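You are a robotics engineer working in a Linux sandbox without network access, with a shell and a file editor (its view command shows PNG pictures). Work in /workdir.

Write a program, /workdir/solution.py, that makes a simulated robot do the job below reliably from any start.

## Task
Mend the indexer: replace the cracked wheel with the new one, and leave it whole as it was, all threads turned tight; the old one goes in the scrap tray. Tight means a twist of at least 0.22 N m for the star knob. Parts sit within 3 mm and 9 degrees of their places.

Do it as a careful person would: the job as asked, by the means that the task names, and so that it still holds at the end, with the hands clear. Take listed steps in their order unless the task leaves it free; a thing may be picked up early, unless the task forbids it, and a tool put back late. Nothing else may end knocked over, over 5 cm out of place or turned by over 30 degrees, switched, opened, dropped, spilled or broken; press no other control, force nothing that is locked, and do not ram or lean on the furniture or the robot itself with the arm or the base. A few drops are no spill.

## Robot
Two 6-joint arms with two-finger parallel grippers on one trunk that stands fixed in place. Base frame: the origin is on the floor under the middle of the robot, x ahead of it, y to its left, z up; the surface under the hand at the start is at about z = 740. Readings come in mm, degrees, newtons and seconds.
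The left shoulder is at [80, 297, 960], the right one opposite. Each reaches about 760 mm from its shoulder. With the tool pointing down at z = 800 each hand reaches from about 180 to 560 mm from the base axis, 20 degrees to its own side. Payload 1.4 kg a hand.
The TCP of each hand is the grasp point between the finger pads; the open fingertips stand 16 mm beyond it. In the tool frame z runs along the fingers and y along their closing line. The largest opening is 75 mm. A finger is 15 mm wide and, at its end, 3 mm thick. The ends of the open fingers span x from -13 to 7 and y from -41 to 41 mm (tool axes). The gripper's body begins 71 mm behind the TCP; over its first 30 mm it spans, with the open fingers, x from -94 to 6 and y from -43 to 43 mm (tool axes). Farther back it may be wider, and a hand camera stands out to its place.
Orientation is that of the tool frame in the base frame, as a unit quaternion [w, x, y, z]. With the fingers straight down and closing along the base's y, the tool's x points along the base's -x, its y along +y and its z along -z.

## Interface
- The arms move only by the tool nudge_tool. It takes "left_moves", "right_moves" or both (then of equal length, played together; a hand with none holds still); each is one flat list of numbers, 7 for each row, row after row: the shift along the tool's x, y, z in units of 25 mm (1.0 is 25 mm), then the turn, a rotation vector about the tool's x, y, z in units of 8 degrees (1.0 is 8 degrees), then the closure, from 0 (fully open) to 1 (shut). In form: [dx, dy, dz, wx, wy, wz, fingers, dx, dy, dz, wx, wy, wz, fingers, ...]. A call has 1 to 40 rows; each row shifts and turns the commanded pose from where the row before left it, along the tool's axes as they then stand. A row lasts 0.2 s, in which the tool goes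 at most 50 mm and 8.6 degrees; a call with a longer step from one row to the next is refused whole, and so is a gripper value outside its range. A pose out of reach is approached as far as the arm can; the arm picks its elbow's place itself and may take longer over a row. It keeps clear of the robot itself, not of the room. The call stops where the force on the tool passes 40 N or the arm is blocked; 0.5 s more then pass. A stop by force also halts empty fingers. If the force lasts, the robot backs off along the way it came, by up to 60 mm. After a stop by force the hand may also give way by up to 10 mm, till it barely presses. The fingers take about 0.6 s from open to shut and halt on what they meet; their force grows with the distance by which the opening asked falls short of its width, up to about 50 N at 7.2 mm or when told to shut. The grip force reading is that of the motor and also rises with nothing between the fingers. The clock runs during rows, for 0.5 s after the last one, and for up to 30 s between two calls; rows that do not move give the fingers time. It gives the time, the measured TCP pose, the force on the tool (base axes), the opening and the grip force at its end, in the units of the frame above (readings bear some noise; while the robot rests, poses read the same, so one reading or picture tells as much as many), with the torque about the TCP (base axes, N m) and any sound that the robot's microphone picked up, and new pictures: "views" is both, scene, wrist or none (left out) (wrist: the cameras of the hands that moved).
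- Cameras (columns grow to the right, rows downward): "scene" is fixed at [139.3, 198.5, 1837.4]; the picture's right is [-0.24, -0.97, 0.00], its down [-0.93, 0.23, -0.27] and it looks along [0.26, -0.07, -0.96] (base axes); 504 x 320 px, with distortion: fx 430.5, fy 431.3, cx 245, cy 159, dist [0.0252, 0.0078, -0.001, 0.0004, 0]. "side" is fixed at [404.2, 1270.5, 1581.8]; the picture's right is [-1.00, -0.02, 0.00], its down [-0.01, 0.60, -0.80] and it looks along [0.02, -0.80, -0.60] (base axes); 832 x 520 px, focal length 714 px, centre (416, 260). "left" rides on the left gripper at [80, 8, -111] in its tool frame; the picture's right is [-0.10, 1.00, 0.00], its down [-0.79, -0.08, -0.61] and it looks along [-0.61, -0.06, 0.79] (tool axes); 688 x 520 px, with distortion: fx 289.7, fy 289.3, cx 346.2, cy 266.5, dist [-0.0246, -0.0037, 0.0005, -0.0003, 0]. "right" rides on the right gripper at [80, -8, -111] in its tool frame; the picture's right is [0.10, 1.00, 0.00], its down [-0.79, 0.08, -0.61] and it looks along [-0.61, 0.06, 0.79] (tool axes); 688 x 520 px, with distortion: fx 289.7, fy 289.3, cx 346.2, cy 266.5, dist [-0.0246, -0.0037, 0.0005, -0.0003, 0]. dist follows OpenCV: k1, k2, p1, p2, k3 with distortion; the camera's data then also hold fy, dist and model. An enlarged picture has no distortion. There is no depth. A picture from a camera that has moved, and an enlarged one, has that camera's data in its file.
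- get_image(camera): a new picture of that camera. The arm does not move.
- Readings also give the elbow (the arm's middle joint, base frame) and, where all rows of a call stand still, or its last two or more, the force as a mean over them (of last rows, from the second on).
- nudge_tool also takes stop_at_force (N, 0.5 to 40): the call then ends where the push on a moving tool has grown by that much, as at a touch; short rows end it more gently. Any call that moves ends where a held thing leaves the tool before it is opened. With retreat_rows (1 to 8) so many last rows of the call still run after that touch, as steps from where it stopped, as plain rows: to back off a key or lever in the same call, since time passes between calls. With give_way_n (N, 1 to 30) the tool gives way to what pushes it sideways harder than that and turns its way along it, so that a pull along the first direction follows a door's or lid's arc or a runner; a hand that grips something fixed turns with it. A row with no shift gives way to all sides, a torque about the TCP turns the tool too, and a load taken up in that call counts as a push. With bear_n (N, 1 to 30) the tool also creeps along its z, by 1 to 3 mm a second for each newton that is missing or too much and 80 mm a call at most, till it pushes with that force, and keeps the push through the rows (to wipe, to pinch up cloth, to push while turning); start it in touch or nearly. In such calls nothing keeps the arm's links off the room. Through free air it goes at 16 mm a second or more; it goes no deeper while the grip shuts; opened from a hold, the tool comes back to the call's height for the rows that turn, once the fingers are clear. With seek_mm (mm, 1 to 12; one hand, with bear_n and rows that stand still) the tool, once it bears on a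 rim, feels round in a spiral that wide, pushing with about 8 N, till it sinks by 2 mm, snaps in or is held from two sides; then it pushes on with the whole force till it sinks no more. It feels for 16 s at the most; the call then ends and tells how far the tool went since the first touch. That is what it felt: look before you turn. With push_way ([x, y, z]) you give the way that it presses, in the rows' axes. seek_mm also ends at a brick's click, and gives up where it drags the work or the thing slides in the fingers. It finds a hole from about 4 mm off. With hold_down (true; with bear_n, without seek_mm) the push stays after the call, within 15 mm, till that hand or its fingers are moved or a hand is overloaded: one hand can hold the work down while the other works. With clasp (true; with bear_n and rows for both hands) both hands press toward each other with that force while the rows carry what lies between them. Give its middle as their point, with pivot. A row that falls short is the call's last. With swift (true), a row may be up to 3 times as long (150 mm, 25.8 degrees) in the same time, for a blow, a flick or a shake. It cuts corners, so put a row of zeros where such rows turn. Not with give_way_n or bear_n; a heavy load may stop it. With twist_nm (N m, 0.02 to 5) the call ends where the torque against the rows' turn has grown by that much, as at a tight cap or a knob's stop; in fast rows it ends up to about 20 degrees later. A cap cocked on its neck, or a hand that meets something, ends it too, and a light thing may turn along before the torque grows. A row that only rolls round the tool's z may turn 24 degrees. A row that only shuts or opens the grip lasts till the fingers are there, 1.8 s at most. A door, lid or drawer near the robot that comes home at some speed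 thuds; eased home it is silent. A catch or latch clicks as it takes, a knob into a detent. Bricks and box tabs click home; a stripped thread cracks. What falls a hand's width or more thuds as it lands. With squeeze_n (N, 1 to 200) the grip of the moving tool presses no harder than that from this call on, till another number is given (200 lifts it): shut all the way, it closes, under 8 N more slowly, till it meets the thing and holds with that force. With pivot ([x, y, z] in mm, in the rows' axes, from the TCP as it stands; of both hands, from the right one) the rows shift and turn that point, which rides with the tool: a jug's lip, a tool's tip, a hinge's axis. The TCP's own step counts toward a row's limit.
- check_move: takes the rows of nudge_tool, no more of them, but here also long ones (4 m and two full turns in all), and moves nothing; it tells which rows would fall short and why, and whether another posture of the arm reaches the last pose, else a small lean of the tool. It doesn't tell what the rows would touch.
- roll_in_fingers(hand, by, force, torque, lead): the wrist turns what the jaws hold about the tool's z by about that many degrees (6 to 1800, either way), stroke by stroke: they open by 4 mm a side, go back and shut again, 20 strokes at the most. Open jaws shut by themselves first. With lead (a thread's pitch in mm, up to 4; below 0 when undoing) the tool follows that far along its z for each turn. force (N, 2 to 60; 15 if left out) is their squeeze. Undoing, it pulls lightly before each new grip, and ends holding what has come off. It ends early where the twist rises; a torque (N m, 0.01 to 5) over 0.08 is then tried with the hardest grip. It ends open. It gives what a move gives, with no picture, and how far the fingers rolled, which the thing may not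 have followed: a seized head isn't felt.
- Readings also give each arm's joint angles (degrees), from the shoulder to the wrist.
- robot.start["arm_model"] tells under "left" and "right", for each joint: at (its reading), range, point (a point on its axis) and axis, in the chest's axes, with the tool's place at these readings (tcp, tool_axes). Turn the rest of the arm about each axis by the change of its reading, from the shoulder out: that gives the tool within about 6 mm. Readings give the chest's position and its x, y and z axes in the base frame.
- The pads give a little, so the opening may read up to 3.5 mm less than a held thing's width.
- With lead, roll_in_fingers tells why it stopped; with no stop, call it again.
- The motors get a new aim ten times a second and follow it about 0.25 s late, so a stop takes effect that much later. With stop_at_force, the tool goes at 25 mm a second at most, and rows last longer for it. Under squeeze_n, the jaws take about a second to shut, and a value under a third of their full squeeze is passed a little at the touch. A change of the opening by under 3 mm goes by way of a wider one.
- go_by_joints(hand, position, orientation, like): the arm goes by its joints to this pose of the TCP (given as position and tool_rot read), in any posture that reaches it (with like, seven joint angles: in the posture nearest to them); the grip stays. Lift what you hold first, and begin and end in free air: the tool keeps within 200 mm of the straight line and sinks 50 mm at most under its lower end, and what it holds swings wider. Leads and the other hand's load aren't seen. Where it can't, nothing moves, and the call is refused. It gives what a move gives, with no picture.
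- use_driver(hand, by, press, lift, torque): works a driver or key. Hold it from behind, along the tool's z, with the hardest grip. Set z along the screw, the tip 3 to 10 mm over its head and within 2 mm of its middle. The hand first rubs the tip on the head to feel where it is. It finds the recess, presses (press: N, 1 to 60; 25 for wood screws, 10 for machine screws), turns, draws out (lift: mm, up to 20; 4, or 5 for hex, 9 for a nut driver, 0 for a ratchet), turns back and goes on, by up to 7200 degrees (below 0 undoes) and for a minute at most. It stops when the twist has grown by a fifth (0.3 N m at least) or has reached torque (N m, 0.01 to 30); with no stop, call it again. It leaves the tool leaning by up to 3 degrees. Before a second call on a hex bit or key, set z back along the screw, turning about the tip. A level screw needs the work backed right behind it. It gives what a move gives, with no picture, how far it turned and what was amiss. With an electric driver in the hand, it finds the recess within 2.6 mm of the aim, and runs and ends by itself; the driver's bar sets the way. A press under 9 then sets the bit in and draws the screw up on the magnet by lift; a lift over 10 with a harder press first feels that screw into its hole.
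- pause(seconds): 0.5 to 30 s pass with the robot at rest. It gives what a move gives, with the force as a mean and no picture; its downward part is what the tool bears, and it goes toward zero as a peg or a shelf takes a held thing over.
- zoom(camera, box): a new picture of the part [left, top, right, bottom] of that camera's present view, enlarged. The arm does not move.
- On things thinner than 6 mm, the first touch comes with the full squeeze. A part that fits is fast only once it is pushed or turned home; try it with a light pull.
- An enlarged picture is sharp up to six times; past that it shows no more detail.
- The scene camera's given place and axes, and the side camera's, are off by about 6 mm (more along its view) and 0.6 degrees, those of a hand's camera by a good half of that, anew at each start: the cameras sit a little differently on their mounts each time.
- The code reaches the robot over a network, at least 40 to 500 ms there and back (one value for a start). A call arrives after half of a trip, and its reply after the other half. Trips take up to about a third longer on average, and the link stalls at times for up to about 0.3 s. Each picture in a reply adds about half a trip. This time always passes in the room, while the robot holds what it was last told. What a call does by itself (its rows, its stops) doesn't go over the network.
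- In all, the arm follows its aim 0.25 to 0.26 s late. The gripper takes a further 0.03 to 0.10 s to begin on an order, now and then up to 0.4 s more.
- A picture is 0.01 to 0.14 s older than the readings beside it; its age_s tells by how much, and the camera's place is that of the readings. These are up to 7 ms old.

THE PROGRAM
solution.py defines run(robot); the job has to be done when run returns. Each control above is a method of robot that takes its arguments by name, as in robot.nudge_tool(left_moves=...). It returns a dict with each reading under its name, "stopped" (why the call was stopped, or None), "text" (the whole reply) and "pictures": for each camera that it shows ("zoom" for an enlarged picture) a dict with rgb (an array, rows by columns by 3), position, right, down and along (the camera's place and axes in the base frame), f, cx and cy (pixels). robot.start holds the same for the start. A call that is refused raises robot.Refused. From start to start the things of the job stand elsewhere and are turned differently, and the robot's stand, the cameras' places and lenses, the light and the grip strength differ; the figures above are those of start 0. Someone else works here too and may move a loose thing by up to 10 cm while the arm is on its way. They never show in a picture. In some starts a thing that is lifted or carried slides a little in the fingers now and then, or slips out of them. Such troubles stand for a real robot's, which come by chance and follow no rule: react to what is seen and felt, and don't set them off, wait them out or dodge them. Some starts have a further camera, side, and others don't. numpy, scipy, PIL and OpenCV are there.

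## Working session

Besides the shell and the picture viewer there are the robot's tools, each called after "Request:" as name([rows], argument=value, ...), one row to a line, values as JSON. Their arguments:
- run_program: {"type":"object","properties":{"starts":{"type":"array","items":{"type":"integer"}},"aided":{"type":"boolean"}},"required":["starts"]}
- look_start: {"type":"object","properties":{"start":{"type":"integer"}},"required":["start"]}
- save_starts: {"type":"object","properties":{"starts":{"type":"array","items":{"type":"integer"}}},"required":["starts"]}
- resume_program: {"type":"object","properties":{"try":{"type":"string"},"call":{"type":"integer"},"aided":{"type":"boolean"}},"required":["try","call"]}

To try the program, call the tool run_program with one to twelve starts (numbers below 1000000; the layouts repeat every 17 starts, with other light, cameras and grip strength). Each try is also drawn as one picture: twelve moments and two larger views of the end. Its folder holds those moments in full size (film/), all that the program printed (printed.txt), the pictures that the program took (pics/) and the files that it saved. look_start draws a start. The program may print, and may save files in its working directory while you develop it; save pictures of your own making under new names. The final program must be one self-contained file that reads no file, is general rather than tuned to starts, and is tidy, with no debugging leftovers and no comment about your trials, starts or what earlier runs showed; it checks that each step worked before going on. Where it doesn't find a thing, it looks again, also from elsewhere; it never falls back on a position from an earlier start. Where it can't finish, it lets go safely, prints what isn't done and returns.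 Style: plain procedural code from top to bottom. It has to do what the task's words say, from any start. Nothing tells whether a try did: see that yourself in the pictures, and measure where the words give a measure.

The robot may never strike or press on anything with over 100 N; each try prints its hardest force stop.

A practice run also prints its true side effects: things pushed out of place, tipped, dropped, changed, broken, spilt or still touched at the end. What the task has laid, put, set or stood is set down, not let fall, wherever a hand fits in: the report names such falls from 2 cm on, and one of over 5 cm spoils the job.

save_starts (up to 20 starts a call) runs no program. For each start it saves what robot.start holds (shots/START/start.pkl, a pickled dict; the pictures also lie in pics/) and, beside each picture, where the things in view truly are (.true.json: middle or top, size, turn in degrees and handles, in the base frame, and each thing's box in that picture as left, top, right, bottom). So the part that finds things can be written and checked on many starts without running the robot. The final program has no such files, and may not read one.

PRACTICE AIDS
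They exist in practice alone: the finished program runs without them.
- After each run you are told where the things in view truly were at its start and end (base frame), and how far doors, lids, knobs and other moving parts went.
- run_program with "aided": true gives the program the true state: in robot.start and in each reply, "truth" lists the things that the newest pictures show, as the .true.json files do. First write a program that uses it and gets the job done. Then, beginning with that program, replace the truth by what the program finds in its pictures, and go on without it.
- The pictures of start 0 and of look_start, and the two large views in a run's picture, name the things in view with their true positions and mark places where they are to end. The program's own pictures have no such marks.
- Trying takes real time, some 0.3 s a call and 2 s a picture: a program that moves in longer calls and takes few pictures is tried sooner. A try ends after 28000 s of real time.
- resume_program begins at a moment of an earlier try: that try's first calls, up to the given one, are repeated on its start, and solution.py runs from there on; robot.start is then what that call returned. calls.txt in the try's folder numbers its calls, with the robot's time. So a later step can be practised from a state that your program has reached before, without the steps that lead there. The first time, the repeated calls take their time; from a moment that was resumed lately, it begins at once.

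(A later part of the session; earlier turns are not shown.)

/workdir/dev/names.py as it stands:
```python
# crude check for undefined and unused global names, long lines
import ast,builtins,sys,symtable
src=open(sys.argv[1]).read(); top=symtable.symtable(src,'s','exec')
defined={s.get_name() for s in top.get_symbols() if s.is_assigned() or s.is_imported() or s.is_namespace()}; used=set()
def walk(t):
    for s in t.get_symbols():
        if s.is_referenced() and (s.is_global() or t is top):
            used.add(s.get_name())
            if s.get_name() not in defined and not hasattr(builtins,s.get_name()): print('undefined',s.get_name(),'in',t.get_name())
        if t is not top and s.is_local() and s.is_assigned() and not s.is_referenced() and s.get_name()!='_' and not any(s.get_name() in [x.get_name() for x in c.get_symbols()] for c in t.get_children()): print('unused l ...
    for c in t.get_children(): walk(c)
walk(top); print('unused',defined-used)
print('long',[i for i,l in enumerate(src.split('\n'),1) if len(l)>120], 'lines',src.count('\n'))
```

```bash
cd /workdir; cat src/[a-z]_*.py > solution.py; python3 -m py_compile solution.py; python3 dev/names.py solution.py | grep -v "unused local" | head; grep -n -i "truth\|open(\|pickle" solution.py; cat src/b_shapes.py src/c_arm.py
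```

```text
unused {'run'}
long [] lines 1705
# ---------------------------------------------------------------- shapes

LEANS = (0, 8, 16, 24, -12, 32, -24)  # of the tool in a grip


def arc(radius, start=0.0, end=360.0, count=36, centre=(0, 0)):
    angle = np.radians(np.linspace(start, end, count, endpoint=False))
    return radius * np.c_[np.cos(angle), np.sin(angle)] + centre


def polyline(corners, spacing):
    corners = np.array(corners, float)
    return np.vstack([np.linspace(a, b, max(2, round(norm(b - a) / spacing)), endpoint=False)
                      for a, b in zip(corners, corners[1:])])


def rectangle(width, depth, centre=(0, 0), spacing=8.0):
    corners = np.array([[1, -1], [1, 1], [-1, 1], [-1, -1], [1, -1]]) * [width / 2, depth / 2]
    return polyline(corners + centre, spacing)


def fourfold(quarter):
    return np.vstack([quarter @ upright(0, 0, 0, 90 * k)[:2, :2].T for k in range(4)])


def edges_of(outline, *heights):
    """Edge samples [x, y, z, direction] along a closed outline at each height."""
    ahead = np.roll(outline, -1, 0)
    along = (ahead - outline) / norm(ahead - outline, axis=1, keepdims=True)
    ones = np.ones(len(outline))
    return np.vstack([np.c_[(outline + ahead) / 2, z * ones, along, 0 * ones] for z in heights])


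def edge_between(a, b, count):
    a, b = np.array(a, float), np.array(b, float)
    share = (np.arange(count)[:, None] + 0.5) / count
    return np.c_[a + (b - a) * share, np.tile((b - a) / norm(b - a), (count, 1))]


def prism(outline, bottom, top, hole=None):
    """An upright solid with its plan, to tell what it hides, and a map of distances from it; 4 cells a mm."""
    corner = outline.min(0) - 25
    plan = np.zeros(((outline.max(0) + 25 - corner) * 4).astype(int)[::-1], np.uint8)
    cv2.fillPoly(plan, [np.round((outline - corner) * 4).astype(np.int32)], 1)
    beside = cv2.distanceTransform(1 - plan, cv2.DIST_L2, 3) / 4
    if hole is not None:
        cv2.fillPoly(plan, [np.round((hole - corner) * 4).astype(np.int32)], 0)
    return Record(plan=cv2.erode(plan, np.ones((4, 4), np.uint8)), beside=beside, corner=corner,
                  bottom=bottom, top=top, outline=outline)


def shape_of(layers, hole, height, period, marks=(), width=0, grip=0, yaws=range(0, 360, 15), leans=LEANS):
    """A part of layers (outline, bottom, top), maybe with a hole; it looks the same every period degrees.

    It is gripped across width, with the TCP at the height grip, facing one of yaws.
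    """
    edges = [edges_of(*layer) for layer in layers] + list(marks) + ([] if hole is None else [edges_of(hole, height)])
    return Record(edges=np.vstack(edges), solids=[prism(*layer, hole) for layer in layers], height=height,
                  period=period, radius=max(norm(layer[0], axis=1).max() for layer in layers),
                  width=width, grip=grip, yaws=yaws, leans=leans)


def base_shape():
    plate, sensor, shaft = rectangle(189, 149), rectangle(23.8, 13.6, (0, 66), 4), rectangle(12, 12, spacing=3)
    corners = [(x, y) for x in (-1, 1) for y in (-1, 1)]
    edges = [edges_of(plate, 13), edges_of(sensor, 110), edges_of(shaft, 50, 106), edges_of(arc(3, count=12), 133)]
    edges += [edges_of(arc(4.4, count=10, centre=(83.1 * x, 63.7 * y)), 16) for x, y in corners]
    edges += [edge_between((6 * x, 6 * y, 52), (6 * x, 6 * y, 106), 12) for x, y in corners]
    solids = [prism(plate, 0, 13), prism(rectangle(66, 66), 13, 44), prism(rectangle(56, 30, (58, 0)), 14, 44),
              prism(sensor, 98, 110), prism(arc(4, centre=(0, 66)), 13, 98),
              prism(shaft, 46, 106), prism(arc(4), 106, 132)]
    return Record(edges=np.vstack(edges), solids=solids, height=133.0, period=360.0, radius=121.0)


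def finger_shape(gap):
    edges = []
    for side in (1, -1):
        for a, b, count in (((6.5, 2.6, 10.6), (6.5, 6.6, -11.4), 12), ((6.5, 8.2, -16.4), (6.5, 16.7, -36.4), 8),
                            ((6.5, 0.4, 12.9), (6.5, 1.4, 12.9), 4), ((-10.6, 0, 9.6), (-28.6, 0, -16.4), 12)):
            ends = (np.array([a, b]) + [0, gap / 2, 0]) * [1, side, 1]
            edges.append(edge_between(*ends, count))
    return Record(edges=np.vstack(edges), solids=[])


WHEEL_OUTLINE = fourfold(np.vstack([arc(19.5, 279.8, 80.2, 14, (45, 0)), arc(52, 21.7, 68.3, 10)]))
CAM_OUTLINE = fourfold(np.vstack([polyline([(13.2, -7), (24.1, -6.4), (24.1, 6.4), (13.2, 7)], 3),
                                  arc(14.95, 28, 62, 3)]))
KNOB_OUTLINE = arc(1, count=48) * (19.85 + 1.2 * np.cos(np.radians(np.arange(48) * 45)))[:, None]
SQUARE_HOLE = rectangle(12.7, 12.7, spacing=3)

BASE = base_shape()
WHEEL = shape_of([(WHEEL_OUTLINE, 0, 7.3), (arc(16.9), 7.3, 18.3)], SQUARE_HOLE, 19, 90, width=34, grip=25)
SPACER = shape_of([(arc(14.5), 0.2, 11.4)], arc(9.9, count=24), 12, 0, width=29, grip=20)
CAM = shape_of([(CAM_OUTLINE, 0, 9.6)], SQUARE_HOLE * 1.03, 10, 90, width=48, grip=17, yaws=range(0, 360, 90))
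WASHER = shape_of([(arc(16), 0.2, 7.3)], arc(5.5, count=18), 8, 0, width=32, grip=18)
KNOB = shape_of([(KNOB_OUTLINE, 4.6, 17.6)], arc(4.9, count=18), 19, 60, [edges_of(arc(8.6, count=24), 19)],
                width=41, grip=19)
TRAY = shape_of([(rectangle(170, 170), 0, 28)], None, 28, 90)

# The parts that have a wrong way up, as they lie on their backs.
WHEEL_BACK = shape_of([(WHEEL_OUTLINE, 11.7, 19), (arc(16.9), 0.7, 11.7)], SQUARE_HOLE, 19, 90,
                      width=55, grip=22, yaws=range(0, 360, 90))
KNOB_BACK = shape_of([(KNOB_OUTLINE, 1.4, 14.4), (arc(8.6, count=24), 14.4, 19)], arc(4.9, count=18), 19, 60,
                     width=41, grip=17.5, leans=(36, 26, 12, 0))
OTHER_SIDE = {WHEEL: WHEEL_BACK, WHEEL_BACK: WHEEL, KNOB: KNOB_BACK, KNOB_BACK: KNOB}


# ---------------------------------------------------------------- arms

REAL_JOINTS = [0, 1, 3, 4, 5, 6]
JOINT_FRICTION = np.array([0.3, 1.15, 0.7, 0.45, 0.55, 0.6])
JOINT_RESOLUTION = np.array([0.08, 0.15, 0.12, 0.12, 0.12, 0.25])
CAMERA_MOUNTS = {"left": frame((80.3, 8.1, -111), (-28.45, -31.39, 91.75)),
                 "right": frame((80.3, -8.0, -111.2), (-30.55, -27.74, 81.09))}
# A calibration is: six joint offsets, a shift of the stand, shift and turn of the camera's mount.
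CALIBRATION_SPREAD = np.array([5, 1, 1, 3, 3, 3, 30, 30, 3, 3, 3, 4, 0.4, 0.4, 0.4])
FULL_GAP = 75.0


def make_hand(robot, name):
    model, chest = robot.start["arm_model"][name], np.array(robot.start["chest position"])
    hand = Record(robot=robot, name=name, closure=0.0, load=None, hue=None, calibrated=False, refused=[],
                  friction=JOINT_FRICTION,
                  zero=np.array(model["at"])[REAL_JOINTS], limits=np.array(model["range"])[REAL_JOINTS],
                  points=np.array(model["point"])[REAL_JOINTS] + chest, axes=np.array(model["axis"])[REAL_JOINTS],
                  home=frame(model["tcp"] + chest, turn_of(np.array(model["tool_axes"]).T)),
                  calibration=np.zeros(15), doubt=np.diag(CALIBRATION_SPREAD ** 2))
    hand.joints = hand.zero
    take_reading(hand, robot.start)
    hand.aim = hand.joints
    return hand


def forward(hand, joints):
    """Tool pose of the arm model, and how it changes with each joint."""
    pose, axes, points = np.eye(4), [], []
    for axis, point, angle in zip(hand.axes, hand.points, joints - hand.zero):
        axes.append(pose[:3, :3] @ axis)
        points.append(carry(pose, point))
        swing = frame(turn=axis * angle)
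        swing[:3, 3] = point - swing[:3, :3] @ point
        pose = pose @ swing
    pose = pose @ hand.home
    return pose, np.c_[np.radians(np.cross(axes, pose[:3, 3] - points)), axes].T


def inverse(hand, goal, joints):
    """Joints of the arm model for a tool pose, and whether they reach it."""
    for _ in range(16):
        pose, jacobian = forward(hand, joints)
        miss = difference(goal, pose)
        if norm(miss) < 0.005:
            return joints, True
        step = np.linalg.solve(jacobian.T @ jacobian + 1e-4 * np.eye(6), jacobian.T @ miss)
        joints = joints + step * min(1, 20 / abs(step).max())
    return joints, False


def tool_pose(hand, calibration=None):
    """Where the tool truly is."""
    calibration = hand.calibration if calibration is None else calibration
    return frame(calibration[6:9]) @ forward(hand, hand.joints + calibration[:6])[0]


def mount_pose(hand, calibration=None):
    calibration = hand.calibration if calibration is None else calibration
    return displaced(CAMERA_MOUNTS[hand.name], calibration[9:])


def camera_pose(hand):
    return tool_pose(hand) @ mount_pose(hand)


def bearing_of(hand, place):
    return np.degrees(np.arctan2(place[1] - hand.points[0, 1], place[0] - hand.points[0, 0]))


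def reach_to(hand, places):
    return norm(places - hand.points[0, :2], axis=-1)


def joints_for(hand, goal, near=None):
    """Joint readings that put the tool truly at goal, or None if it is out of reach."""
    if near is None:
        bearing = bearing_of(hand, goal[:2, 3])
        roll = wrap(facing(goal) - bearing)
        near = np.array([bearing * hand.axes[0, 2], 30, 90, 55, 90, roll * hand.axes[5, 2]])
    offsets = hand.calibration[:6]
    joints, reached = inverse(hand, frame(-hand.calibration[6:9]) @ goal, near + offsets)
    joints = joints - offsets
    return joints if reached and joint_room(hand, joints) > 0 else None


def joint_room(hand, joints):
    """Degrees left to the nearest joint limit; a stretched elbow counts as a limit."""
    return min((joints - hand.limits[:, 0] - 1).min(), (hand.limits[:, 1] - 1 - joints).min(), (joints[2] - 24) / 2)


def room_at(hand, goal):
    """The joints' room at goal; below zero if it is out of reach or near a pose that the robot has refused."""
    near = [difference(goal, pose) for pose in hand.refused]
    folded = reach_to(hand, carry(goal, (0, 0, -180))[:2]) < 145
    if folded or reach_to(hand, goal[:2, 3]) > 640 or any(norm(d[:3]) < 30 and norm(d[3:]) < 22 for d in near):
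        return -1.0
    joints = joints_for(hand, goal)
    early_stop = np.array([0, 0, 0, 2 * max(hand.calibration[3], 0), 0, 0])  # of a wrist that reads too little
    return -1.0 if joints is None else joint_room(hand, joints + early_stop)


def drawn_in(hand, goal):
    """The goal, drawn toward the arm's stand as far as is needed to reach it, or None."""
    inward = hand.points[0, :2] - goal[:2, 3]
    poses = (frame((*inward * back / norm(inward), 0)) @ goal for back in range(0, 300, 10))
    return next((pose for pose in poses if room_at(hand, pose) > 1), None)


def within_reach(hand, goal):
    pose = drawn_in(hand, goal)
    if pose is None:
        raise Trouble(f"the {hand.name} hand cannot get near {goal[:3, 3].round()}")
    return pose


def take_reading(hand, reply):
    w, x, y, z = reply[hand.name + "_tool_rot"]
    pose = frame(reply[hand.name + "_position"], Rotation.from_quat([x, y, z, w]).as_rotvec(degrees=True))
    joints = inverse(hand, pose, np.array(reply[hand.name + "_joint angles"])[REAL_JOINTS])[0]
    swing = min(abs(joints - hand.joints).max(), 40)
    drift = np.r_[np.full(6, 0.03 + 0.005 * swing), np.full(3, 0.15 + 0.02 * swing), np.zeros(6)]
    hand.doubt = hand.doubt + np.diag(drift ** 2)
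    hand.joints, hand.gap, hand.reply = joints, reply[hand.name + "_finger_gap"], reply
    return reply


def send(hand, aims, **options):
    """Command a list of joint aims, one row each, and return the last reply."""
    rows, pose, scale = [], forward(hand, hand.aim)[0], 3 if options.get("swift") else 1
    for aim in aims:
        start, change = pose, difference(forward(hand, aim)[0], pose)
        count = int(max(norm(change[:3]) / 48, norm(change[3:]) / 8.3) / scale) + 1
        for k in range(1, count + 1):
            ahead = displaced(start, change * k / count)
            step = inv(pose) @ ahead
            rows.append(np.round([*step[:3, 3] / 25, *turn_of(step) / 8, hand.closure], 5))
            pose = ahead
    for first in range(0, len(rows), 40):
        moves = {hand.name + "_moves": np.ravel(rows[first:first + 40]).tolist()}
        reply = take_reading(hand, hand.robot.nudge_tool(**moves, **options))
        refused = "out of reach" in reply["text"]
        hand.aim = hand.joints if reply["stopped"] or refused else aims[-1]
        if reply["stopped"] or refused:
            break
    if hand.load and hand.gap < hand.load.shape.width - 8:
        hand.load.lost = True
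        raise Trouble(f"the {disown(hand).name} slipped out of the {hand.name} hand")
    if refused and norm(difference(pose, forward(hand, hand.joints)[0])) > 15:
        hand.refused.append(tool_pose(hand) @ inv(forward(hand, hand.joints)[0]) @ pose)
        raise Trouble(f"the {hand.name} hand falls short of {pose[:3, 3].round()}")
    return reply


def disown(hand):
    """Note that the hand's load is no longer in it."""
    part, hand.load = hand.load, None
    part.pose, part.held = tool_pose(hand) @ part.pose, False
    return part


def follow(hand, path, free=True, **options):
    """Run along joint readings, leading each joint by its friction; in free air, learn from the miss."""
    aims, way, anchor, before = [], np.zeros(6), hand.joints, hand.joints
    for joints in [*path, path[-1]]:
        moving = abs(joints - anchor) > JOINT_RESOLUTION
        way, anchor = np.where(moving, np.sign(joints - anchor), way), np.where(moving, joints, anchor)
        aims.append(joints + way * hand.friction)
    reply = send(hand, aims, **options)
    if free and not reply["stopped"]:
        short = (path[-1] - hand.joints) * abs(way)
        slight = np.clip(short, -2, 2)
        hand.aim = hand.aim - short + np.where(abs(path[-1] - before) > 3, 0.3, 0.55) * slight
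        hand.friction = np.clip(hand.friction + 0.15 * way * slight, 0.6 * JOINT_FRICTION, 1.6 * JOINT_FRICTION)
    return reply


def eased(rows):
    """Shares of the way for about so many rows, with a soft start and end."""
    count = int(rows * 1.15) + 1
    shares = np.arange(1, count + 1) / count
    return np.minimum(shares - np.sin(2 * np.pi * shares) * min(0.1, 0.4 / count), 1)


def path_through(hand, goals, step=30.0, turn=7.0):
    """Joint readings along straight lines through tool poses."""
    poses = [tool_pose(hand), *goals]
    changes = [difference(b, a) for a, b in zip(poses, goals)]
    marks = np.cumsum([0] + [max(norm(c[:3]) / step, norm(c[3:]) / turn, 1e-6) for c in changes])
    path = [hand.joints]
    for at in marks[-1] * eased(marks[-1]):
        leg = min(np.searchsorted(marks, at), len(goals)) - 1
        pose = displaced(poses[leg], changes[leg] * (at - marks[leg]) / (marks[leg + 1] - marks[leg]))
        joints = joints_for(hand, pose, path[-1])
        if joints is None:
            raise Trouble(f"the {hand.name} hand cannot reach {pose[:3, 3].round()}")
        path.append(joints)
    return path[1:]


def move(hand, *goals, step=30.0, turn=7.0, free=True, **options):
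    if turn > 8:
        options["swift"] = True
    return follow(hand, path_through(hand, goals, step, turn), free, **options)


def travel(hand, goal):
    """Swing to goal by the joints, which arches the path; both ends must be above the things on the table."""
    end = joints_for(hand, goal)
    if end is None:
        raise Trouble(f"the {hand.name} hand cannot reach {goal[:3, 3].round()}")
    swing = end - hand.joints
    rows = max(norm(goal[:3, 3] - tool_pose(hand)[:3, 3]) / 30, abs(swing[5] - swing[0]) / 6.5, abs(swing).max() / 7)
    return follow(hand, [hand.joints + share * swing for share in eased(rows)])


def settle(hand, goal, across, upright_by):
    """Correct the tool's pose in free air until it is close to goal, asking for less as the tries go by."""
    for ease in (1, 1, 1.2, 1.5, 2, 2.5, 3):
        miss = difference(goal, tool_pose(hand)) / ease
        if norm(miss[:2]) < across and abs(miss[2]) < upright_by and norm(miss[3:]) < 0.4 * (1 + across):
            return
        move(hand, goal, step=8)


def set_gap(hand, gap, **options):
    hand.closure = float(np.clip(1 - gap / FULL_GAP, 0, 1))
    return send(hand, [hand.aim], **options)
```

```bash
cd /workdir; cat src/d_fit.py src/e_find.py
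```

```text
# ---------------------------------------------------------------- fitting edge models to pictures

def project(picture, points):
    """Pixels of points given in the camera's frame."""
    depth = np.maximum(points[..., 2], 1.0)
    x, y = points[..., 0] / depth, points[..., 1] / depth
    if picture.get("dist") is not None:
        k1, k2, p1, p2, k3 = picture["dist"]
        r2 = np.minimum(x * x + y * y, 3.0)
        gain = 1 + r2 * (k1 + r2 * (k2 + r2 * k3))
        x, y = x * gain + 2 * p1 * x * y + p2 * (r2 + 2 * x * x), y * gain + p1 * (r2 + 2 * y * y) + 2 * p2 * x * y
    return np.stack([picture["cx"] - 0.5 + picture["f"] * x,
                     picture["cy"] - 0.5 + picture.get("fy", picture["f"]) * y], -1)


def sample(image, pixels):
    pixels = pixels.astype(np.float32)
    return cv2.remap(image, pixels[..., 0], pixels[..., 1], cv2.INTER_LINEAR, borderMode=cv2.BORDER_REPLICATE)


def prepared(hand, picture):
    """The picture with smoothed tones, tints (log of red and blue to green, log brightness) and a hand mask."""
    picture = dict(picture)
    picture["tones"] = cv2.GaussianBlur(16 * np.sqrt(picture["rgb"].astype(np.float32)), (0, 0), 0.8)
    red, green, blue = np.moveaxis(np.log((picture["tones"] / 16) ** 2 + 8), -1, 0)
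    picture["tints"] = np.dstack([red - green, blue - green, (red + green + blue) / 3])
    covered = np.zeros(picture["rgb"].shape[:2], np.uint8)
    tip, knee, root = (-4, 3.5, 14), (-33, 8.5, -14), (-85, 29, -62)
    blocks = [[(x, y, z) for x in (-95, 10) for y in (-66, 66) for z in (-58, -100)]]
    for side in (1, -1):
        for levels in ((tip, knee), (knee, root)):
            blocks.append([(x, side * (hand.gap / 2 + y), z) for back, thick, z in levels
                           for x in (back, 7.5) for y in (-1, thick)])
    for block in blocks:
        corners = project(picture, carry(inv(mount_pose(hand)), block))
        cv2.fillConvexPoly(covered, cv2.convexHull(np.clip(corners, -9999, 9999).astype(np.int32)), 1)
    picture["covered"] = covered
    return picture


def photograph(hand):
    """A picture from the hand's camera, once the arm has come to rest."""
    return prepared(hand, send(hand, [hand.aim], views="wrist")["pictures"][hand.name])


def enlarge(hand, points):
    """An enlarged picture that holds these points."""
    whole = hand.robot.start["pictures"][hand.name]
    size = np.array(whole["rgb"].shape[1::-1], float)
    pixels = np.clip(project(whole, carry(inv(camera_pose(hand)), points)), 0, size)
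    half = size / 2 * np.clip((np.ptp(pixels, axis=0) / size).max(), 0.2, 0.98)
    middle = np.clip((pixels.min(0) + pixels.max(0)) / 2, half + 0.5, size - half - 0.5)
    reply = hand.robot.zoom(camera=hand.name, box=[*(middle - half).tolist(), *(middle + half).tolist()])
    return prepared(hand, reply["pictures"]["zoom"])


def hidden_by(solid, points, eye):
    rays = eye - points
    span = np.c_[solid.bottom + 0.4 - points[:, 2], solid.top - 0.4 - points[:, 2]] / (rays[:, 2:] + 1e-9)
    span = np.sort(np.clip(span, 0, 1), 1)
    along = span[:, :1] + np.diff(span) * np.linspace(0, 1, 10)
    cells = np.round((points[:, None, :2] + along[..., None] * rays[:, None, :2] - solid.corner) * 4)
    cells = np.clip(cells, 0, np.array(solid.plan.shape[::-1]) - 1).astype(int)
    return solid.plan[cells[..., 1], cells[..., 0]].any(1) & (span[:, 1] > span[:, 0])


def in_camera(hand, things, calibration=None):
    """Pose of each thing in the camera's frame; a held thing's own pose is in the tool's frame."""
    from_tool = inv(mount_pose(hand, calibration))
    from_base = from_tool @ inv(tool_pose(hand, calibration))
    return [(from_tool if thing.held else from_base) @ thing.pose for thing in things]


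def visible_edges(picture, things, poses, index):
    """Edge samples of one thing that the picture should show."""
    edges = things[index].shape.edges
    points = carry(poses[index], edges[:, :3])
    pixels = np.round(project(picture, points)).astype(int)
    height, width = picture["rgb"].shape[:2]
    shown = (points[:, 2] > 25) & (pixels > 4).all(1) & (pixels < [width - 5, height - 5]).all(1)
    if things[index].shape.solids:
        shown[shown] = picture["covered"][pixels[shown, 1], pixels[shown, 0]] == 0
        for thing, pose in zip(things, poses):
            back = inv(pose)
            for solid in thing.shape.solids:
                shown[shown] = ~hidden_by(solid, carry(back, points[shown]), back[:3, 3])
    return edges[shown]


def pixels_and_normals(picture, pose, edges):
    pixels = project(picture, carry(pose, edges[:, :3]))
    along = project(picture, carry(pose, edges[:, :3] + 0.1 * edges[:, 3:])) - pixels
    return pixels, along[..., ::-1] * [1, -1] / (norm(along, axis=-1, keepdims=True) + 1e-9)


def nearest_edge(picture, pixels, normals, reach):
    """Distance along each normal to the likeliest edge within reach, and that edge's contrast."""
    offsets = np.arange(-np.ceil(reach) - 1, np.ceil(reach) + 1.1, 0.5)
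    line = pixels[:, None] + offsets[:, None] * normals[:, None]
    sideways = (normals[:, ::-1] * [1, -1])[:, None]
    profile = sum(sample(picture["tones"], line + k * sideways) for k in (-2, 0, 2)) / 3
    slope = norm(profile[:, 2:] - profile[:, :-2], axis=2)
    left, middle, right, offsets = slope[:, :-2], slope[:, 1:-1], slope[:, 2:], offsets[2:-2]
    peaks = middle * ((middle >= left) & (middle > right))
    best = (np.arange(len(pixels)), np.argmax(np.sqrt(peaks) * np.exp(-0.85 * (offsets / reach) ** 2), 1))
    bend = np.minimum(left[best] - 2 * middle[best] + right[best], -1e-6)
    return offsets[best[1]] + np.clip(0.25 * (left[best] - right[best]) / bend, -0.5, 0.5), peaks[best]


def fit(hand, pictures, things, reaches=(3, 2, 1.2, 0.8)):
    """Adjust the hand's calibration and the things' poses, each within its spread, to the pictures.

    Each thing gets .match, the share of its visible edges that were found, and .seen, their number.
    """
    count = len(hand.calibration)
    first = [thing.pose for thing in things]
    spread = np.concatenate([thing.spread for thing in things]).astype(float)
    free = np.r_[np.ones(count, bool), spread > 0]
    prior = np.diag(np.r_[np.zeros(count), 1 / np.maximum(spread, 1e-3) ** 2])
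    prior[:count, :count] = inv(hand.doubt)
    prior = prior[np.ix_(free, free)]
    change = np.zeros(len(free))

    def poses_at(values):
        for k, thing in enumerate(things):
            own = values[count + 6 * k:][:6]
            thing.pose = first[k] @ frame(own[:3], own[3:])
        return in_camera(hand, things, hand.calibration + values[:count])

    for reach in reaches:
        nudged = [poses_at(change + 0.01 * unit) for unit in np.eye(len(free))[free]]
        poses = poses_at(change)
        misses, slopes, scales, owners, shown = [], [], [], [], np.zeros(len(things))
        for picture in pictures:
            for k, pose in enumerate(poses):
                edges = visible_edges(picture, things, poses, k)
                if len(edges) < 4:
                    continue
                per_mm = picture["f"] / carry(pose, edges[:, :3])[:, 2].mean()
                pixels, normals = pixels_and_normals(picture, pose, edges)
                miss, contrast = nearest_edge(picture, pixels, normals, max(2.5, reach * per_mm))
                slope = [((project(picture, carry(other[k], edges[:, :3])) - pixels) * normals).sum(1) / 0.01
                         for other in nudged]
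                found = contrast > 2.5
                shown[k] += len(edges)
                misses.append(miss[found])
                slopes.append(np.transpose(slope)[found])
                scales.append(np.full(found.sum(), 0.35 + 0.2 * reach * per_mm))
                owners.append(np.full(found.sum(), k))
        if not misses:
            break
        miss, slope, scale, owner = (np.concatenate(v) for v in (misses, slopes, scales, owners))
        step = np.zeros(free.sum())
        for widen in (3, 2, 1.4, 1, 1):
            weight = 1 / (1 + ((miss - slope @ step) / (widen * scale)) ** 2) ** 2 / (3 * scale) ** 2
            information = prior + slope.T @ (weight[:, None] * slope)
            step = np.linalg.solve(information, slope.T @ (weight * miss) - prior @ change[free])
        change[free] += step
    poses_at(change)
    for k, thing in enumerate(things):
        thing.seen = int((abs(miss - slope @ step) < 1.5 * scale)[owner == k].sum()) if misses else 0
        thing.match = thing.seen / max(shown[k], 1)
    if misses:
        hand.calibration = hand.calibration + change[:count]
        hand.doubt = inv(information)[:count, :count]


def edge_tensor(tones, blur):
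    """Smoothed products xx, xy and yy of the slopes of the tones."""
    sigma = max(0.5 * blur, 0.3)
    tones = cv2.GaussianBlur(tones, (0, 0), sigma)
    dx, dy = (cv2.Sobel(tones, cv2.CV_32F, *order) * (1 + sigma) / 8 for order in ((1, 0), (0, 1)))
    return cv2.GaussianBlur(np.dstack([(dx * dx).sum(2), (dx * dy).sum(2), (dy * dy).sum(2)]), (0, 0), sigma)


def edge_scores(picture, edges, poses, blur):
    """How well the edge samples lie on the picture's edges, for each of many poses in the camera."""
    tensor = edge_tensor(picture["tones"], blur)
    pixels, normals = (np.array(v) for v in zip(*[pixels_and_normals(picture, pose, edges) for pose in poses]))
    xx, xy, yy = np.moveaxis(sample(tensor, pixels), -1, 0)
    across = xx * normals[..., 0] ** 2 + 2 * xy * normals[..., 0] * normals[..., 1] + yy * normals[..., 1] ** 2
    sharp = np.sqrt(np.maximum(across, 0)) - np.sqrt(np.maximum(xx + yy - across, 0))
    return (sharp / (np.sqrt(xx + yy) + 4)).mean(1)


def grid(*axes):
    return np.stack(np.meshgrid(*axes), -1).reshape(-1, len(axes))


def spaced(span, step):
    return step * np.arange(-(span // step), span // step + 1)


def scan(hand, picture, things, changes, spacing):
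    """Give the first thing the best of several trial changes: along the tool's axes if held, else its own."""
    thing, poses = things[0], in_camera(hand, things)
    edges = visible_edges(picture, things, poses, 0)
    if len(edges) > 8:
        steps = [frame(change[:3], change[3:]) for change in changes]
        trials = [step @ thing.pose if thing.held else thing.pose @ step for step in steps]
        viewer = poses[0] @ inv(thing.pose)
        blur = 0.5 * spacing * picture["f"] / poses[0][2, 3]
        thing.pose = trials[np.argmax(edge_scores(picture, edges, [viewer @ trial for trial in trials], blur))]


def realign(hand, picture, things, pivot, changes, spacing):
    """Correct the calibration coarsely: try changes about a pivot on all things that are not held."""
    poses, edges = in_camera(hand, things), []
    for k, thing in enumerate(things):
        if not thing.held:
            own = visible_edges(picture, things, poses, k)
            edges.append(np.c_[carry(thing.pose, own[:, :3]), own[:, 3:] @ thing.pose[:3, :3].T])
    edges, camera = np.vstack(edges), camera_pose(hand)
    if len(edges) > 20:
        views = [inv(camera) @ pivot @ frame(change[:3], change[3:]) @ inv(pivot) for change in changes]
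        blur = 0.6 * spacing * picture["f"] / norm(camera[:3, 3] - edges[:, :3].mean(0))
        best = np.argmax(edge_scores(picture, edges[::2], views, blur))
        if norm(changes[best]) > spacing:
            slope = np.transpose([difference(tool_pose(hand, hand.calibration + unit) @ mount_pose(hand), camera)
                                  for unit in np.eye(len(hand.calibration))[:9]])
            gain = hand.doubt[:9, :9] @ slope.T
            hand.calibration[:9] += gain @ np.linalg.solve(slope @ gain, difference(inv(views[best]), camera))


def calibrate_camera(hand):
    """Find where the camera sits relative to the open fingers."""
    fingers = Record(shape=finger_shape(hand.gap), pose=np.eye(4), held=True, spread=np.zeros(6))
    corners = grid([6.5], [-62, 62], [32, -40])
    picture = enlarge(hand, carry(tool_pose(hand), corners))
    scan(hand, picture, [fingers], grid(spaced(6, 2), spaced(9, 1.5), spaced(14, 2), [0], [0], [0]), 1.5)
    before = hand.calibration.copy(), hand.doubt
    hand.calibration[9:12] -= fingers.pose[:3, 3]
    fingers.pose = np.eye(4)
    fit(hand, [picture], [fingers], (2, 1.5, 1, 0.6))
    if fingers.match < 0.8:
        hand.calibration, hand.doubt = before
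    return fingers.match >= 0.8


# ---------------------------------------------------------------- finding things

# Tints relative to the table's, and how much they vary.
PURPLE = (0.22, 0.42, -0.15), (0.13, 0.18, 0.6)
RED = (1.15, -0.17, -0.55), (0.4, 0.2, 0.6)
ORANGE = (0.95, -0.85, -0.2), (0.35, 0.4, 0.7)
GREEN = (-0.45, -0.5, -0.3), (0.22, 0.2, 0.6)
BRASS = (0.38, -0.6, -0.1), (0.17, 0.25, 0.6)
TAN = (0.22, -0.32, 0.2), (0.13, 0.14, 0.5)
WHITE = (0.13, -0.12, 0.42), (0.12, 0.1, 0.22)
GREY = (0.14, -0.06, -0.05), (0.08, 0.09, 0.4)
BLACK = (0.16, -0.07, -1.0), (0.16, 0.16, 0.45)

CELL = 4.0
CELLS = np.stack(np.meshgrid(np.arange(100, 860, CELL), np.arange(-560, 900, CELL)), -1)


def placed(hand, thing):
    return tool_pose(hand) @ thing.pose if thing.held else thing.pose


def top_view(hand, picture, places, height, screens=()):
    """Pixels of places on a level plane, and which of them show from near by, past the load and other screens."""
    spots = np.insert(places, 2, height, axis=-1)
    points = carry(inv(camera_pose(hand)), spots)
    pixels = project(picture, points)
    shown = (points[..., 2] > 0.45 * norm(points, axis=-1)) & (norm(points, axis=-1) < 620)
    shown &= (pixels > 1).all(-1) & (pixels < np.array(picture["rgb"].shape[1::-1]) - 2).all(-1)
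    shown &= sample(picture["covered"], pixels) == 0
    for thing in [*screens, *([hand.load] if hand.load else [])]:
        back, hidden = inv(placed(hand, thing)), np.zeros(shown.shape, np.uint8)
        for solid in thing.shape.solids:
            hidden[shown] |= hidden_by(solid, carry(back, spots[shown]), (back @ camera_pose(hand))[:3, 3])
        shown &= cv2.dilate(hidden, np.ones((7, 7))) == 0
    return pixels, shown


def table_tint(hand, picture):
    """Tint of the bare table: a hand's first picture fixes the hue, each picture the brightness."""
    pixels, shown = top_view(hand, picture, CELLS, TABLE)
    tints = sample(picture["tints"], pixels)[shown]
    if hand.hue is None:
        dull = tints[norm(tints[:, :2], axis=1) < 0.35]
        hand.hue = np.median(dull[dull[:, 1] - dull[:, 0] >= np.median(dull[:, 1] - dull[:, 0]), :2], 0)
        for _ in range(3):
            hand.hue = np.median(dull[norm(dull[:, :2] - hand.hue, axis=1) < 0.08, :2], 0)
    bare = norm(tints[:, :2] - hand.hue, axis=1) < 0.06
    return np.r_[hand.hue, np.median(tints[bare if bare.any() else ~bare, 2])]


def likeness(hand, picture, colour):
    usual, spread = colour
    return np.exp(-0.5 * (((picture["tints"] - table_tint(hand, picture) - usual) / spread) ** 2).sum(2)).astype("f")


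def sightings(hand, picture, thing, level, near, span):
    """The likeliest upright poses, with scores, of a thing standing on a level within span of a place."""
    shape, solid = thing.shape, thing.shape.solids[0]
    cell = max(shape.radius / 22, 1.0)
    steps = np.arange(-span - shape.radius, span + shape.radius, cell)
    places = np.stack(np.meshgrid(steps, steps), -1) + near
    pixels, shown = top_view(hand, picture, places, level + solid.top)
    shown = shown.astype(np.float32)
    coloured = sample(likeness(hand, picture, thing.colour), pixels) * shown
    xx, xy, yy = np.moveaxis(edge_tensor(sample(picture["tones"], pixels), 2.0), -1, 0)
    fade = cv2.erode(shown, np.ones((5, 5))) / (xx + yy + 5 * np.sqrt(xx + yy) + 1e-3)
    middle = int(shape.radius * 1.3 / cell)
    offsets = cell * (np.stack(np.meshgrid(*[np.arange(2 * middle + 1)] * 2), -1) - middle)
    best, best_yaw = np.zeros(shown.shape), np.zeros(shown.shape)
    for yaw in np.arange(0, max(shape.period, 1), 6.0):
        turn = upright(0, 0, 0, yaw)[:2, :2].T
        outline = solid.outline @ turn / cell + middle
        inside, along, across = np.zeros((3, 2 * middle + 1, 2 * middle + 1), np.float32)
        cv2.fillPoly(inside, [np.round(outline).astype(np.int32)], 1)
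        around = cv2.dilate(inside, np.ones((9, 9))) - inside
        inside *= sample(solid.plan, (offsets @ turn.T - solid.corner) * 4)
        rim = edges_of(outline, 0)
        columns, rows = np.round(rim[:, :2]).astype(int).T
        along[rows, columns], across[rows, columns] = rim[:, 4] ** 2 - rim[:, 3] ** 2, -2 * rim[:, 3] * rim[:, 4]
        edged = cv2.filter2D((xx - yy) * fade, -1, along) + cv2.filter2D(2 * xy * fade, -1, across)
        filled, spilt = (cv2.filter2D(coloured, -1, area) / np.maximum(cv2.filter2D(shown, -1, area), 0.6 * area.sum())
                         for area in (inside, around))
        score = np.sqrt(np.maximum(filled, 0)) * (filled - spilt + edged / len(rim))
        best, best_yaw = np.maximum(best, score), np.where(score > best, yaw, best_yaw)
    found = []
    for _ in range(3):
        peak = np.unravel_index(np.argmax(best), best.shape)
        found.append((best[peak], upright(*places[peak], level, best_yaw[peak])))
        best[norm(places - places[peak], axis=-1) < shape.radius] = 0
    return found
```

```bash
cd /workdir; cat src/f_bench.py
```

```text
# ---------------------------------------------------------------- what is on the bench

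STUD_TOP = 133.0
CLEAR = TABLE + 174.0  # at this height of the TCP, fingers and load pass over the stud
STEADY = np.array([0.3, 0.3, 0.5, 0.2, 0.2, 2.5])
SEATED = np.array([1.0, 1.0, 3.0, 1.0, 1.0, 4.0])
LOOSE = np.array([8.0, 8.0, 4.0, 0.3, 0.3, 6.0])
ASKEW = np.array([8.0, 8.0, 15.0, 10.0, 10.0, 8.0])
GRIPPED = np.array([2.0, 2.0, 2.0, 2.5, 2.5, 3.0])


def make_thing(name, shape, colour=None, seat=0.0):
    """A thing on the bench; seat is its height on the shaft."""
    return Record(name=name, shape=shape, colour=colour, seat=seat,
                  pose=None, held=False, lost=False, spread=np.zeros(6), match=0.0, seen=0)


def make_bench(robot):
    cracked, new = make_thing("cracked wheel", WHEEL, TAN, 50), make_thing("new wheel", WHEEL, WHITE, 50)
    kept = [make_thing("spacer", SPACER, GREY, 69), make_thing("pocket wheel", WHEEL, PURPLE, 81),
            make_thing("timing cam", CAM, GREEN, 100), make_thing("washer", WASHER, BRASS, 110),
            make_thing("star knob", KNOB, BLACK, 118)]
    return Record(left=make_hand(robot, "left"), right=make_hand(robot, "right"), working=None,
                  base=make_thing("indexer", BASE), tray=make_thing("scrap tray", TRAY, RED),
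                  cracked=cracked, new=new, kept=kept, knob=kept[-1], stack=[cracked, *kept],
                  scrapped=False, tight=False,
                  bare=np.zeros(CELLS.shape[:2], bool), pale=np.zeros(CELLS.shape[:2], bool), off_board=None)


def off_shaft(bench, pose):
    return norm(pose[:2, 3] - bench.base.pose[:2, 3])


def indexer(bench, without=None):
    """The base and the parts that are on it, each turned as last seen within its play on the shaft."""
    seated = [part for part in bench.stack if part is not without]
    for part in seated:
        if part is bench.knob:
            part.spread = SEATED
        else:
            play = 0 if part.pose is None else wrap(yaw_of(part.pose) - yaw_of(bench.base.pose), 90)
            part.pose = bench.base.pose @ upright(0, 0, part.seat, np.clip(play, -6, 6) * (part.shape.period > 0))
            part.spread = STEADY * [1, 1, 1, 1, 1, part.shape.period > 0]
    return [bench.base, *seated]


def lying_about(bench):
    things = [bench.tray, bench.cracked, bench.new, *bench.kept]
    return [thing for thing in things if thing.pose is not None and not thing.held and thing not in bench.stack]


def on_plate(bench, pose, margin=0.0):
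    return (abs(carry(inv(bench.base.pose), pose[:3, 3])[:2]) < BASE.solids[0].outline.max(0) + margin).all()


def chart(bench, hand, picture):
    """Note from a picture where the table is bare, and where a big pale board, the leaflet, stands."""
    pixels, shown = top_view(hand, picture, CELLS, TABLE, indexer(bench))
    tints = (sample(picture["tints"], pixels) - table_tint(hand, picture))[shown]
    bench.bare[shown] = (norm(tints[:, :2], axis=1) < 0.085) & (tints[:, 2] < 0.35)
    bench.pale[shown] = ~bench.bare[shown] & (norm(tints[:, :2], axis=1) < 0.4) & (tints[:, 2] > -0.1)
    board = cv2.morphologyEx(bench.pale.astype(np.uint8), cv2.MORPH_CLOSE, np.ones((5, 5)))
    board = cv2.morphologyEx(board, cv2.MORPH_OPEN, np.ones((15, 15)))
    board[CELLS[..., 0] < bench.base.pose[0, 3] + 100] = 0
    bench.off_board = CELL * (cv2.distanceTransform(1 - board, cv2.DIST_L2, 3).clip(0, 99)
                              - cv2.distanceTransform(board, cv2.DIST_L2, 3))


def screen(thing):
    """A thing that is not fitted itself, but hides what is behind it."""
    shape = Record(edges=np.zeros((0, 6)), solids=thing.shape.solids)
    return Record(shape=shape, pose=thing.pose, held=thing.held, spread=np.zeros(6))


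def fits_better(one, other):
    return one.seen * one.match ** 0.5 > 1.07 * other.seen * other.match ** 0.5


def tumble(hand, pictures, thing, others):
    """Try whether a loose thing fits the pictures better leaning on something, or the other way up."""
    def middle(shape):
        return frame((0, 0, (shape.solids[0].bottom + shape.solids[0].top) / 2))

    leans = [(*tilt * heading(way), 0) for tilt, step in ((0, 360), (20, 90), (40, 60)) for way in range(0, 360, step)]
    shapes = [thing.shape, *([OTHER_SIDE[thing.shape]] if thing.shape in OTHER_SIDE else [])]
    centre, calibration = levelled(thing.pose @ middle(thing.shape)), (hand.calibration, hand.doubt)
    for lean in leans:
        for shape in shapes:
            trial = Record(shape=shape, pose=centre @ frame(turn=lean) @ inv(middle(shape)), held=False,
                           spread=ASKEW * [1, 1, 1, 1, 1, shape.period > 0])
            fit(hand, pictures, [trial, *map(screen, others)], (6, 4, 3, 2, 1.2, 0.8))
            hand.calibration, hand.doubt = calibration
            if trial.match > 0.72 and fits_better(trial, thing):
                vars(thing).update(vars(trial))
        if thing.match > 0.8:
            return


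def look(bench, hand, thing, spread):
    """Fit a thing, with the indexer if it is near, to new pictures, and return the thing's pose in the room."""
    if thing.held:  # the fingers keep it midway between them
        thing.pose = frame((0, -carry(thing.pose, (0, 0, thing.shape.height / 2))[1], 0)) @ thing.pose
    whole, pose, shape = photograph(hand), placed(hand, thing), thing.shape
    others = indexer(bench, thing) if off_shaft(bench, pose) < 50 else []
    things = [thing, *others, *([hand.load] if hand.load and not thing.held else [])]
    reach = max(shape.radius + 14, 32)
    pictures = [enlarge(hand, carry(pose, grid([-reach, reach], [-reach, reach], [0, shape.height]))), whole]
    thing.spread = spread * [1, 1, 1, 1, 1, shape.period > 0]
    if others:
        shifts = grid(spaced(9, 1.5), spaced(9, 1.5), [0], [0], [0], [0])
        realign(hand, pictures[1], things, bench.base.pose, shifts, 1.5)
    first = thing.pose
    fit(hand, pictures, things)
    if thing.match < 0.75:
        before = Record(**vars(thing))
        thing.pose = first
        if thing.held:
            scan(hand, pictures[0], things, grid(spaced(8, 2), [0], spaced(10, 2), [0], spaced(25, 5), [0]), 2.5)
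        else:
            yaws = spaced(shape.period / 2, 6)
            slack = np.minimum(1.2 * spread, 10)
            scan(hand, pictures[0], things, grid(*[spaced(s, 2) for s in slack[:2]], [0], [0], [0], yaws), 2.5)
        fit(hand, pictures, things, (4, 3, 2, 1.2, 0.8))
        if not fits_better(thing, before):
            vars(thing).update(vars(before))
    if spread is LOOSE and (thing.match < 0.75 or shape in OTHER_SIDE):
        tumble(hand, pictures, thing, things[1:])
    if others and bench.base.match < 0.45:
        raise Trouble("the indexer is not seen where it should be")
    return placed(hand, thing)


def recognised(thing):
    return thing.match > 0.55 and thing.seen > 30


def look_for(bench, hand, thing, spread):
    look(bench, hand, thing, spread)
    if not recognised(thing):
        thing.lost = True
        raise Trouble(f"the {thing.name} is not where it was")


def lookout(hand, bearing, radius=310.0):
    return pointing_down((*hand.points[0, :2] + radius * heading(bearing), TABLE + 225), bearing)


def view_of(hand, thing, turn):
    place = thing.pose[:2, 3]
    return pointing_down((*place, CLEAR + 25), bearing_of(hand, place) + turn)


def over(hand, tool):
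    return within_reach(hand, raised(tool, max(CLEAR - tool[2, 3], 0)))


def rise(hand):
    """Go straight up until fingers and load clear everything."""
    for _ in range(3):
        tool = tool_pose(hand)
        if tool[2, 3] > CLEAR - 7:
            return
        low = tool[2, 3] < CLEAR - 50
        way = [within_reach(hand, raised(tool, 30))] if low else []
        move(hand, *way, over(hand, tool), step=10 if hand.load else 20)
    if tool_pose(hand)[2, 3] < CLEAR - 12:
        raise Trouble(f"the {hand.name} hand does not come up")


def go_over(hand, tool):
    rise(hand)
    travel(hand, over(hand, tool))


def stand_by(hand):
    go_over(hand, lookout(hand, 20 * np.sign(hand.points[0, 1]), 270))


def lock_on(bench, hand, picture):
    """Calibrate a hand on the indexer from a rough start: on its plate first, then on all of it."""
    things = indexer(bench)
    before, doubt = hand.calibration.copy(), hand.doubt
    plate = raised(bench.base.pose, 13)
    realign(hand, picture, things, plate, grid(spaced(40, 4), spaced(40, 4), [0], [0], [0], spaced(6, 3)), 4)
    fit(hand, [picture], [bench.base, *map(screen, things[1:])], (12, 9, 6, 4, 2, 1.2))
    hand.doubt = doubt
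    realign(hand, picture, things, plate, grid([0], [0], [0], spaced(5, 0.5), spaced(5, 0.5), [0]), 1)
    fit(hand, [picture], things, (3, 2, 1.5, 1.2))
    if bench.base.match > 0.65 and bench.base.seen > 50:
        return True
    hand.calibration, hand.doubt = before, doubt
    return False


def sight_indexer(bench, hand):
    """Look for the pocket wheel, and round it for the orange sensor, which tells how the indexer is turned."""
    picture, wheel = photograph(hand), bench.kept[1]
    orange = likeness(hand, picture, ORANGE)
    pose = sightings(hand, picture, wheel, TABLE + wheel.seat, tool_pose(hand)[:2, 3], 100)[0][1]
    turned = [raised(pose, -wheel.seat) @ upright(0, 0, 0, 90 * k) for k in range(4)]
    patches = [carry(base, grid(spaced(18, 2), 66 + spaced(14, 2), [110]))[None, :, :2] for base in turned]
    shares = [sample(orange, top_view(hand, picture, patch, TABLE + 110)[0]).mean() for patch in patches]
    bench.base.pose = turned[np.argmax(shares)]
    for part in bench.stack:
        part.pose = raised(bench.base.pose, part.seat)
    return max(shares) > 0.06 and lock_on(bench, hand, picture)


def find_indexer(bench):
    """Find the indexer, calibrate the left hand on it, and place it by the arm's readings near its start."""
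    hand, wheel = bench.left, bench.kept[1]
    views = [lookout(hand, bearing, radius) for radius in (340, 400, 260) for bearing in (-30, -5, -55, 20, -80, 45)]
    for view in views:
        go_over(hand, view)
        hand.calibrated = hand.calibrated or calibrate_camera(hand)
        score, pose = sightings(hand, photograph(hand), wheel, TABLE + wheel.seat, view[:2, 3], 330)[0]
        if hand.calibrated and score > 0.25:
            go_over(hand, pointing_down((*pose[:2, 3], TABLE + 205), bearing_of(hand, pose[:2, 3]) - 70))
            if sight_indexer(bench, hand):
                break
    else:
        raise Trouble("the indexer was not found")
    place = bench.base.pose[:3, 3]
    for turn in (0, 70):
        go_over(hand, pointing_down(place + [0, 0, 190], bearing_of(hand, place) + turn))
        if not lock_on(bench, hand, photograph(hand)):
            raise Trouble("the indexer was not recognised from near by")
    seen_from = tool_pose(hand)
    hand.calibration[0] = 0
    hand.calibration[6:8] = (hand.home - forward(hand, hand.zero + hand.calibration[:6])[0])[:2, 3]
    for thing in indexer(bench):
        thing.pose = tool_pose(hand) @ inv(seen_from) @ thing.pose


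def survey(bench):
    """Chart the table, and note roughly where the new wheel and the scrap tray are."""
    hand, best = bench.left, {}
    for bearing in (-60, -32, -4, 24, 52):
        go_over(hand, lookout(hand, bearing))
        picture = photograph(hand)
        chart(bench, hand, picture)
        for thing in (bench.new, bench.tray):
            score, pose = sightings(hand, picture, thing, TABLE + 2, tool_pose(hand)[:2, 3], 330)[0]
            if score > best.get(thing.name, 0.45 if thing is bench.new else 0.15):
                best[thing.name], thing.pose = score, pose
    if bench.tray.pose is not None:
        go_over(hand, view_of(hand, bench.tray, 75))
        chart(bench, hand, photograph(hand))
        sight(bench, hand, bench.tray)


def wake(bench, hand):
    """Calibrate the second hand when it is first needed."""
    bearing = bearing_of(hand, bench.base.pose[:2, 3])
    for turn in (0, -18, 18, -36, 36):
        if not hand.calibrated:
            go_over(hand, lookout(hand, bearing + turn, 370))
            set_gap(hand, FULL_GAP)
            hand.calibrated = calibrate_camera(hand) and lock_on(bench, hand, photograph(hand))
    if not hand.calibrated:
        raise Trouble(f"the {hand.name} hand could not be calibrated")


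def sight(bench, hand, thing):
    """Look for a thing in what the hand's camera shows, on the table and on each level of the indexer."""
    picture, last, shape = photograph(hand), thing.pose, thing.shape
    found = sightings(hand, picture, thing, TABLE + 2, tool_pose(hand)[:2, 3], 300)
    if thing is bench.tray:
        score, pose = found[0]
        stayed = last is not None and norm(pose[:2, 3] - last[:2, 3]) < 20
        thing.pose = pose if score > 0.55 or stayed and score > 0.3 else last
        return thing.pose is not last
    twins = [other.pose for other in lying_about(bench) if other.shape.radius == shape.radius and not other.lost]
    found = [(score, pose) for score, pose in found
             if not on_plate(bench, pose) and all(norm(pose[:2, 3] - twin[:2, 3]) > 20 for twin in twins)]
    if off_shaft(bench, tool_pose(hand)) < 300:
        tops = {part.seat + solid.top for part in indexer(bench, thing)[-2:] for solid in part.shape.solids}
        for level in tops | {13.0, 44.0, thing.seat}:
            found += sightings(hand, picture, thing, TABLE + level, bench.base.pose[:2, 3], 110)
    tried = []
    for score, pose in sorted(found, key=lambda sighting: -sighting[0]):
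        if score > 0.35 and len(tried) < 6 and all(norm((pose - other)[:3, 3]) > 24 for other in tried):
            tried.append(pose)
            before = hand.calibration.copy(), hand.doubt
            thing.pose = pose
            look(bench, hand, thing, LOOSE)
            if thing.match > 0.72 and thing.seen > 40 and abs(thing.pose[2, 3] - pose[2, 3]) < 40:
                return True
            (hand.calibration, hand.doubt), thing.shape = before, shape
    thing.pose = last
    return False


def find(bench, hand, thing):
    """Find a thing that is not where it was: from where the hand is, from over its last place, then all round."""
    thing.lost = True
    views = [lookout(hand, bearing * np.sign(hand.points[0, 1]), radius)
             for radius, bearings in ((320, range(-75, 76, 25)), (210, range(75, -76, -30)), (400, range(-60, 76, 25)))
             for bearing in bearings]
    if thing.pose is not None:
        views[:0] = [view_of(hand, thing, turn) for turn in (75, -75, 0)]
    for view in [None, *(view for view in views if drawn_in(hand, view) is not None)]:
        if view is not None:
            go_over(hand, view)
        if sight(bench, hand, thing):
            thing.lost = False
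            return True
    return False
```

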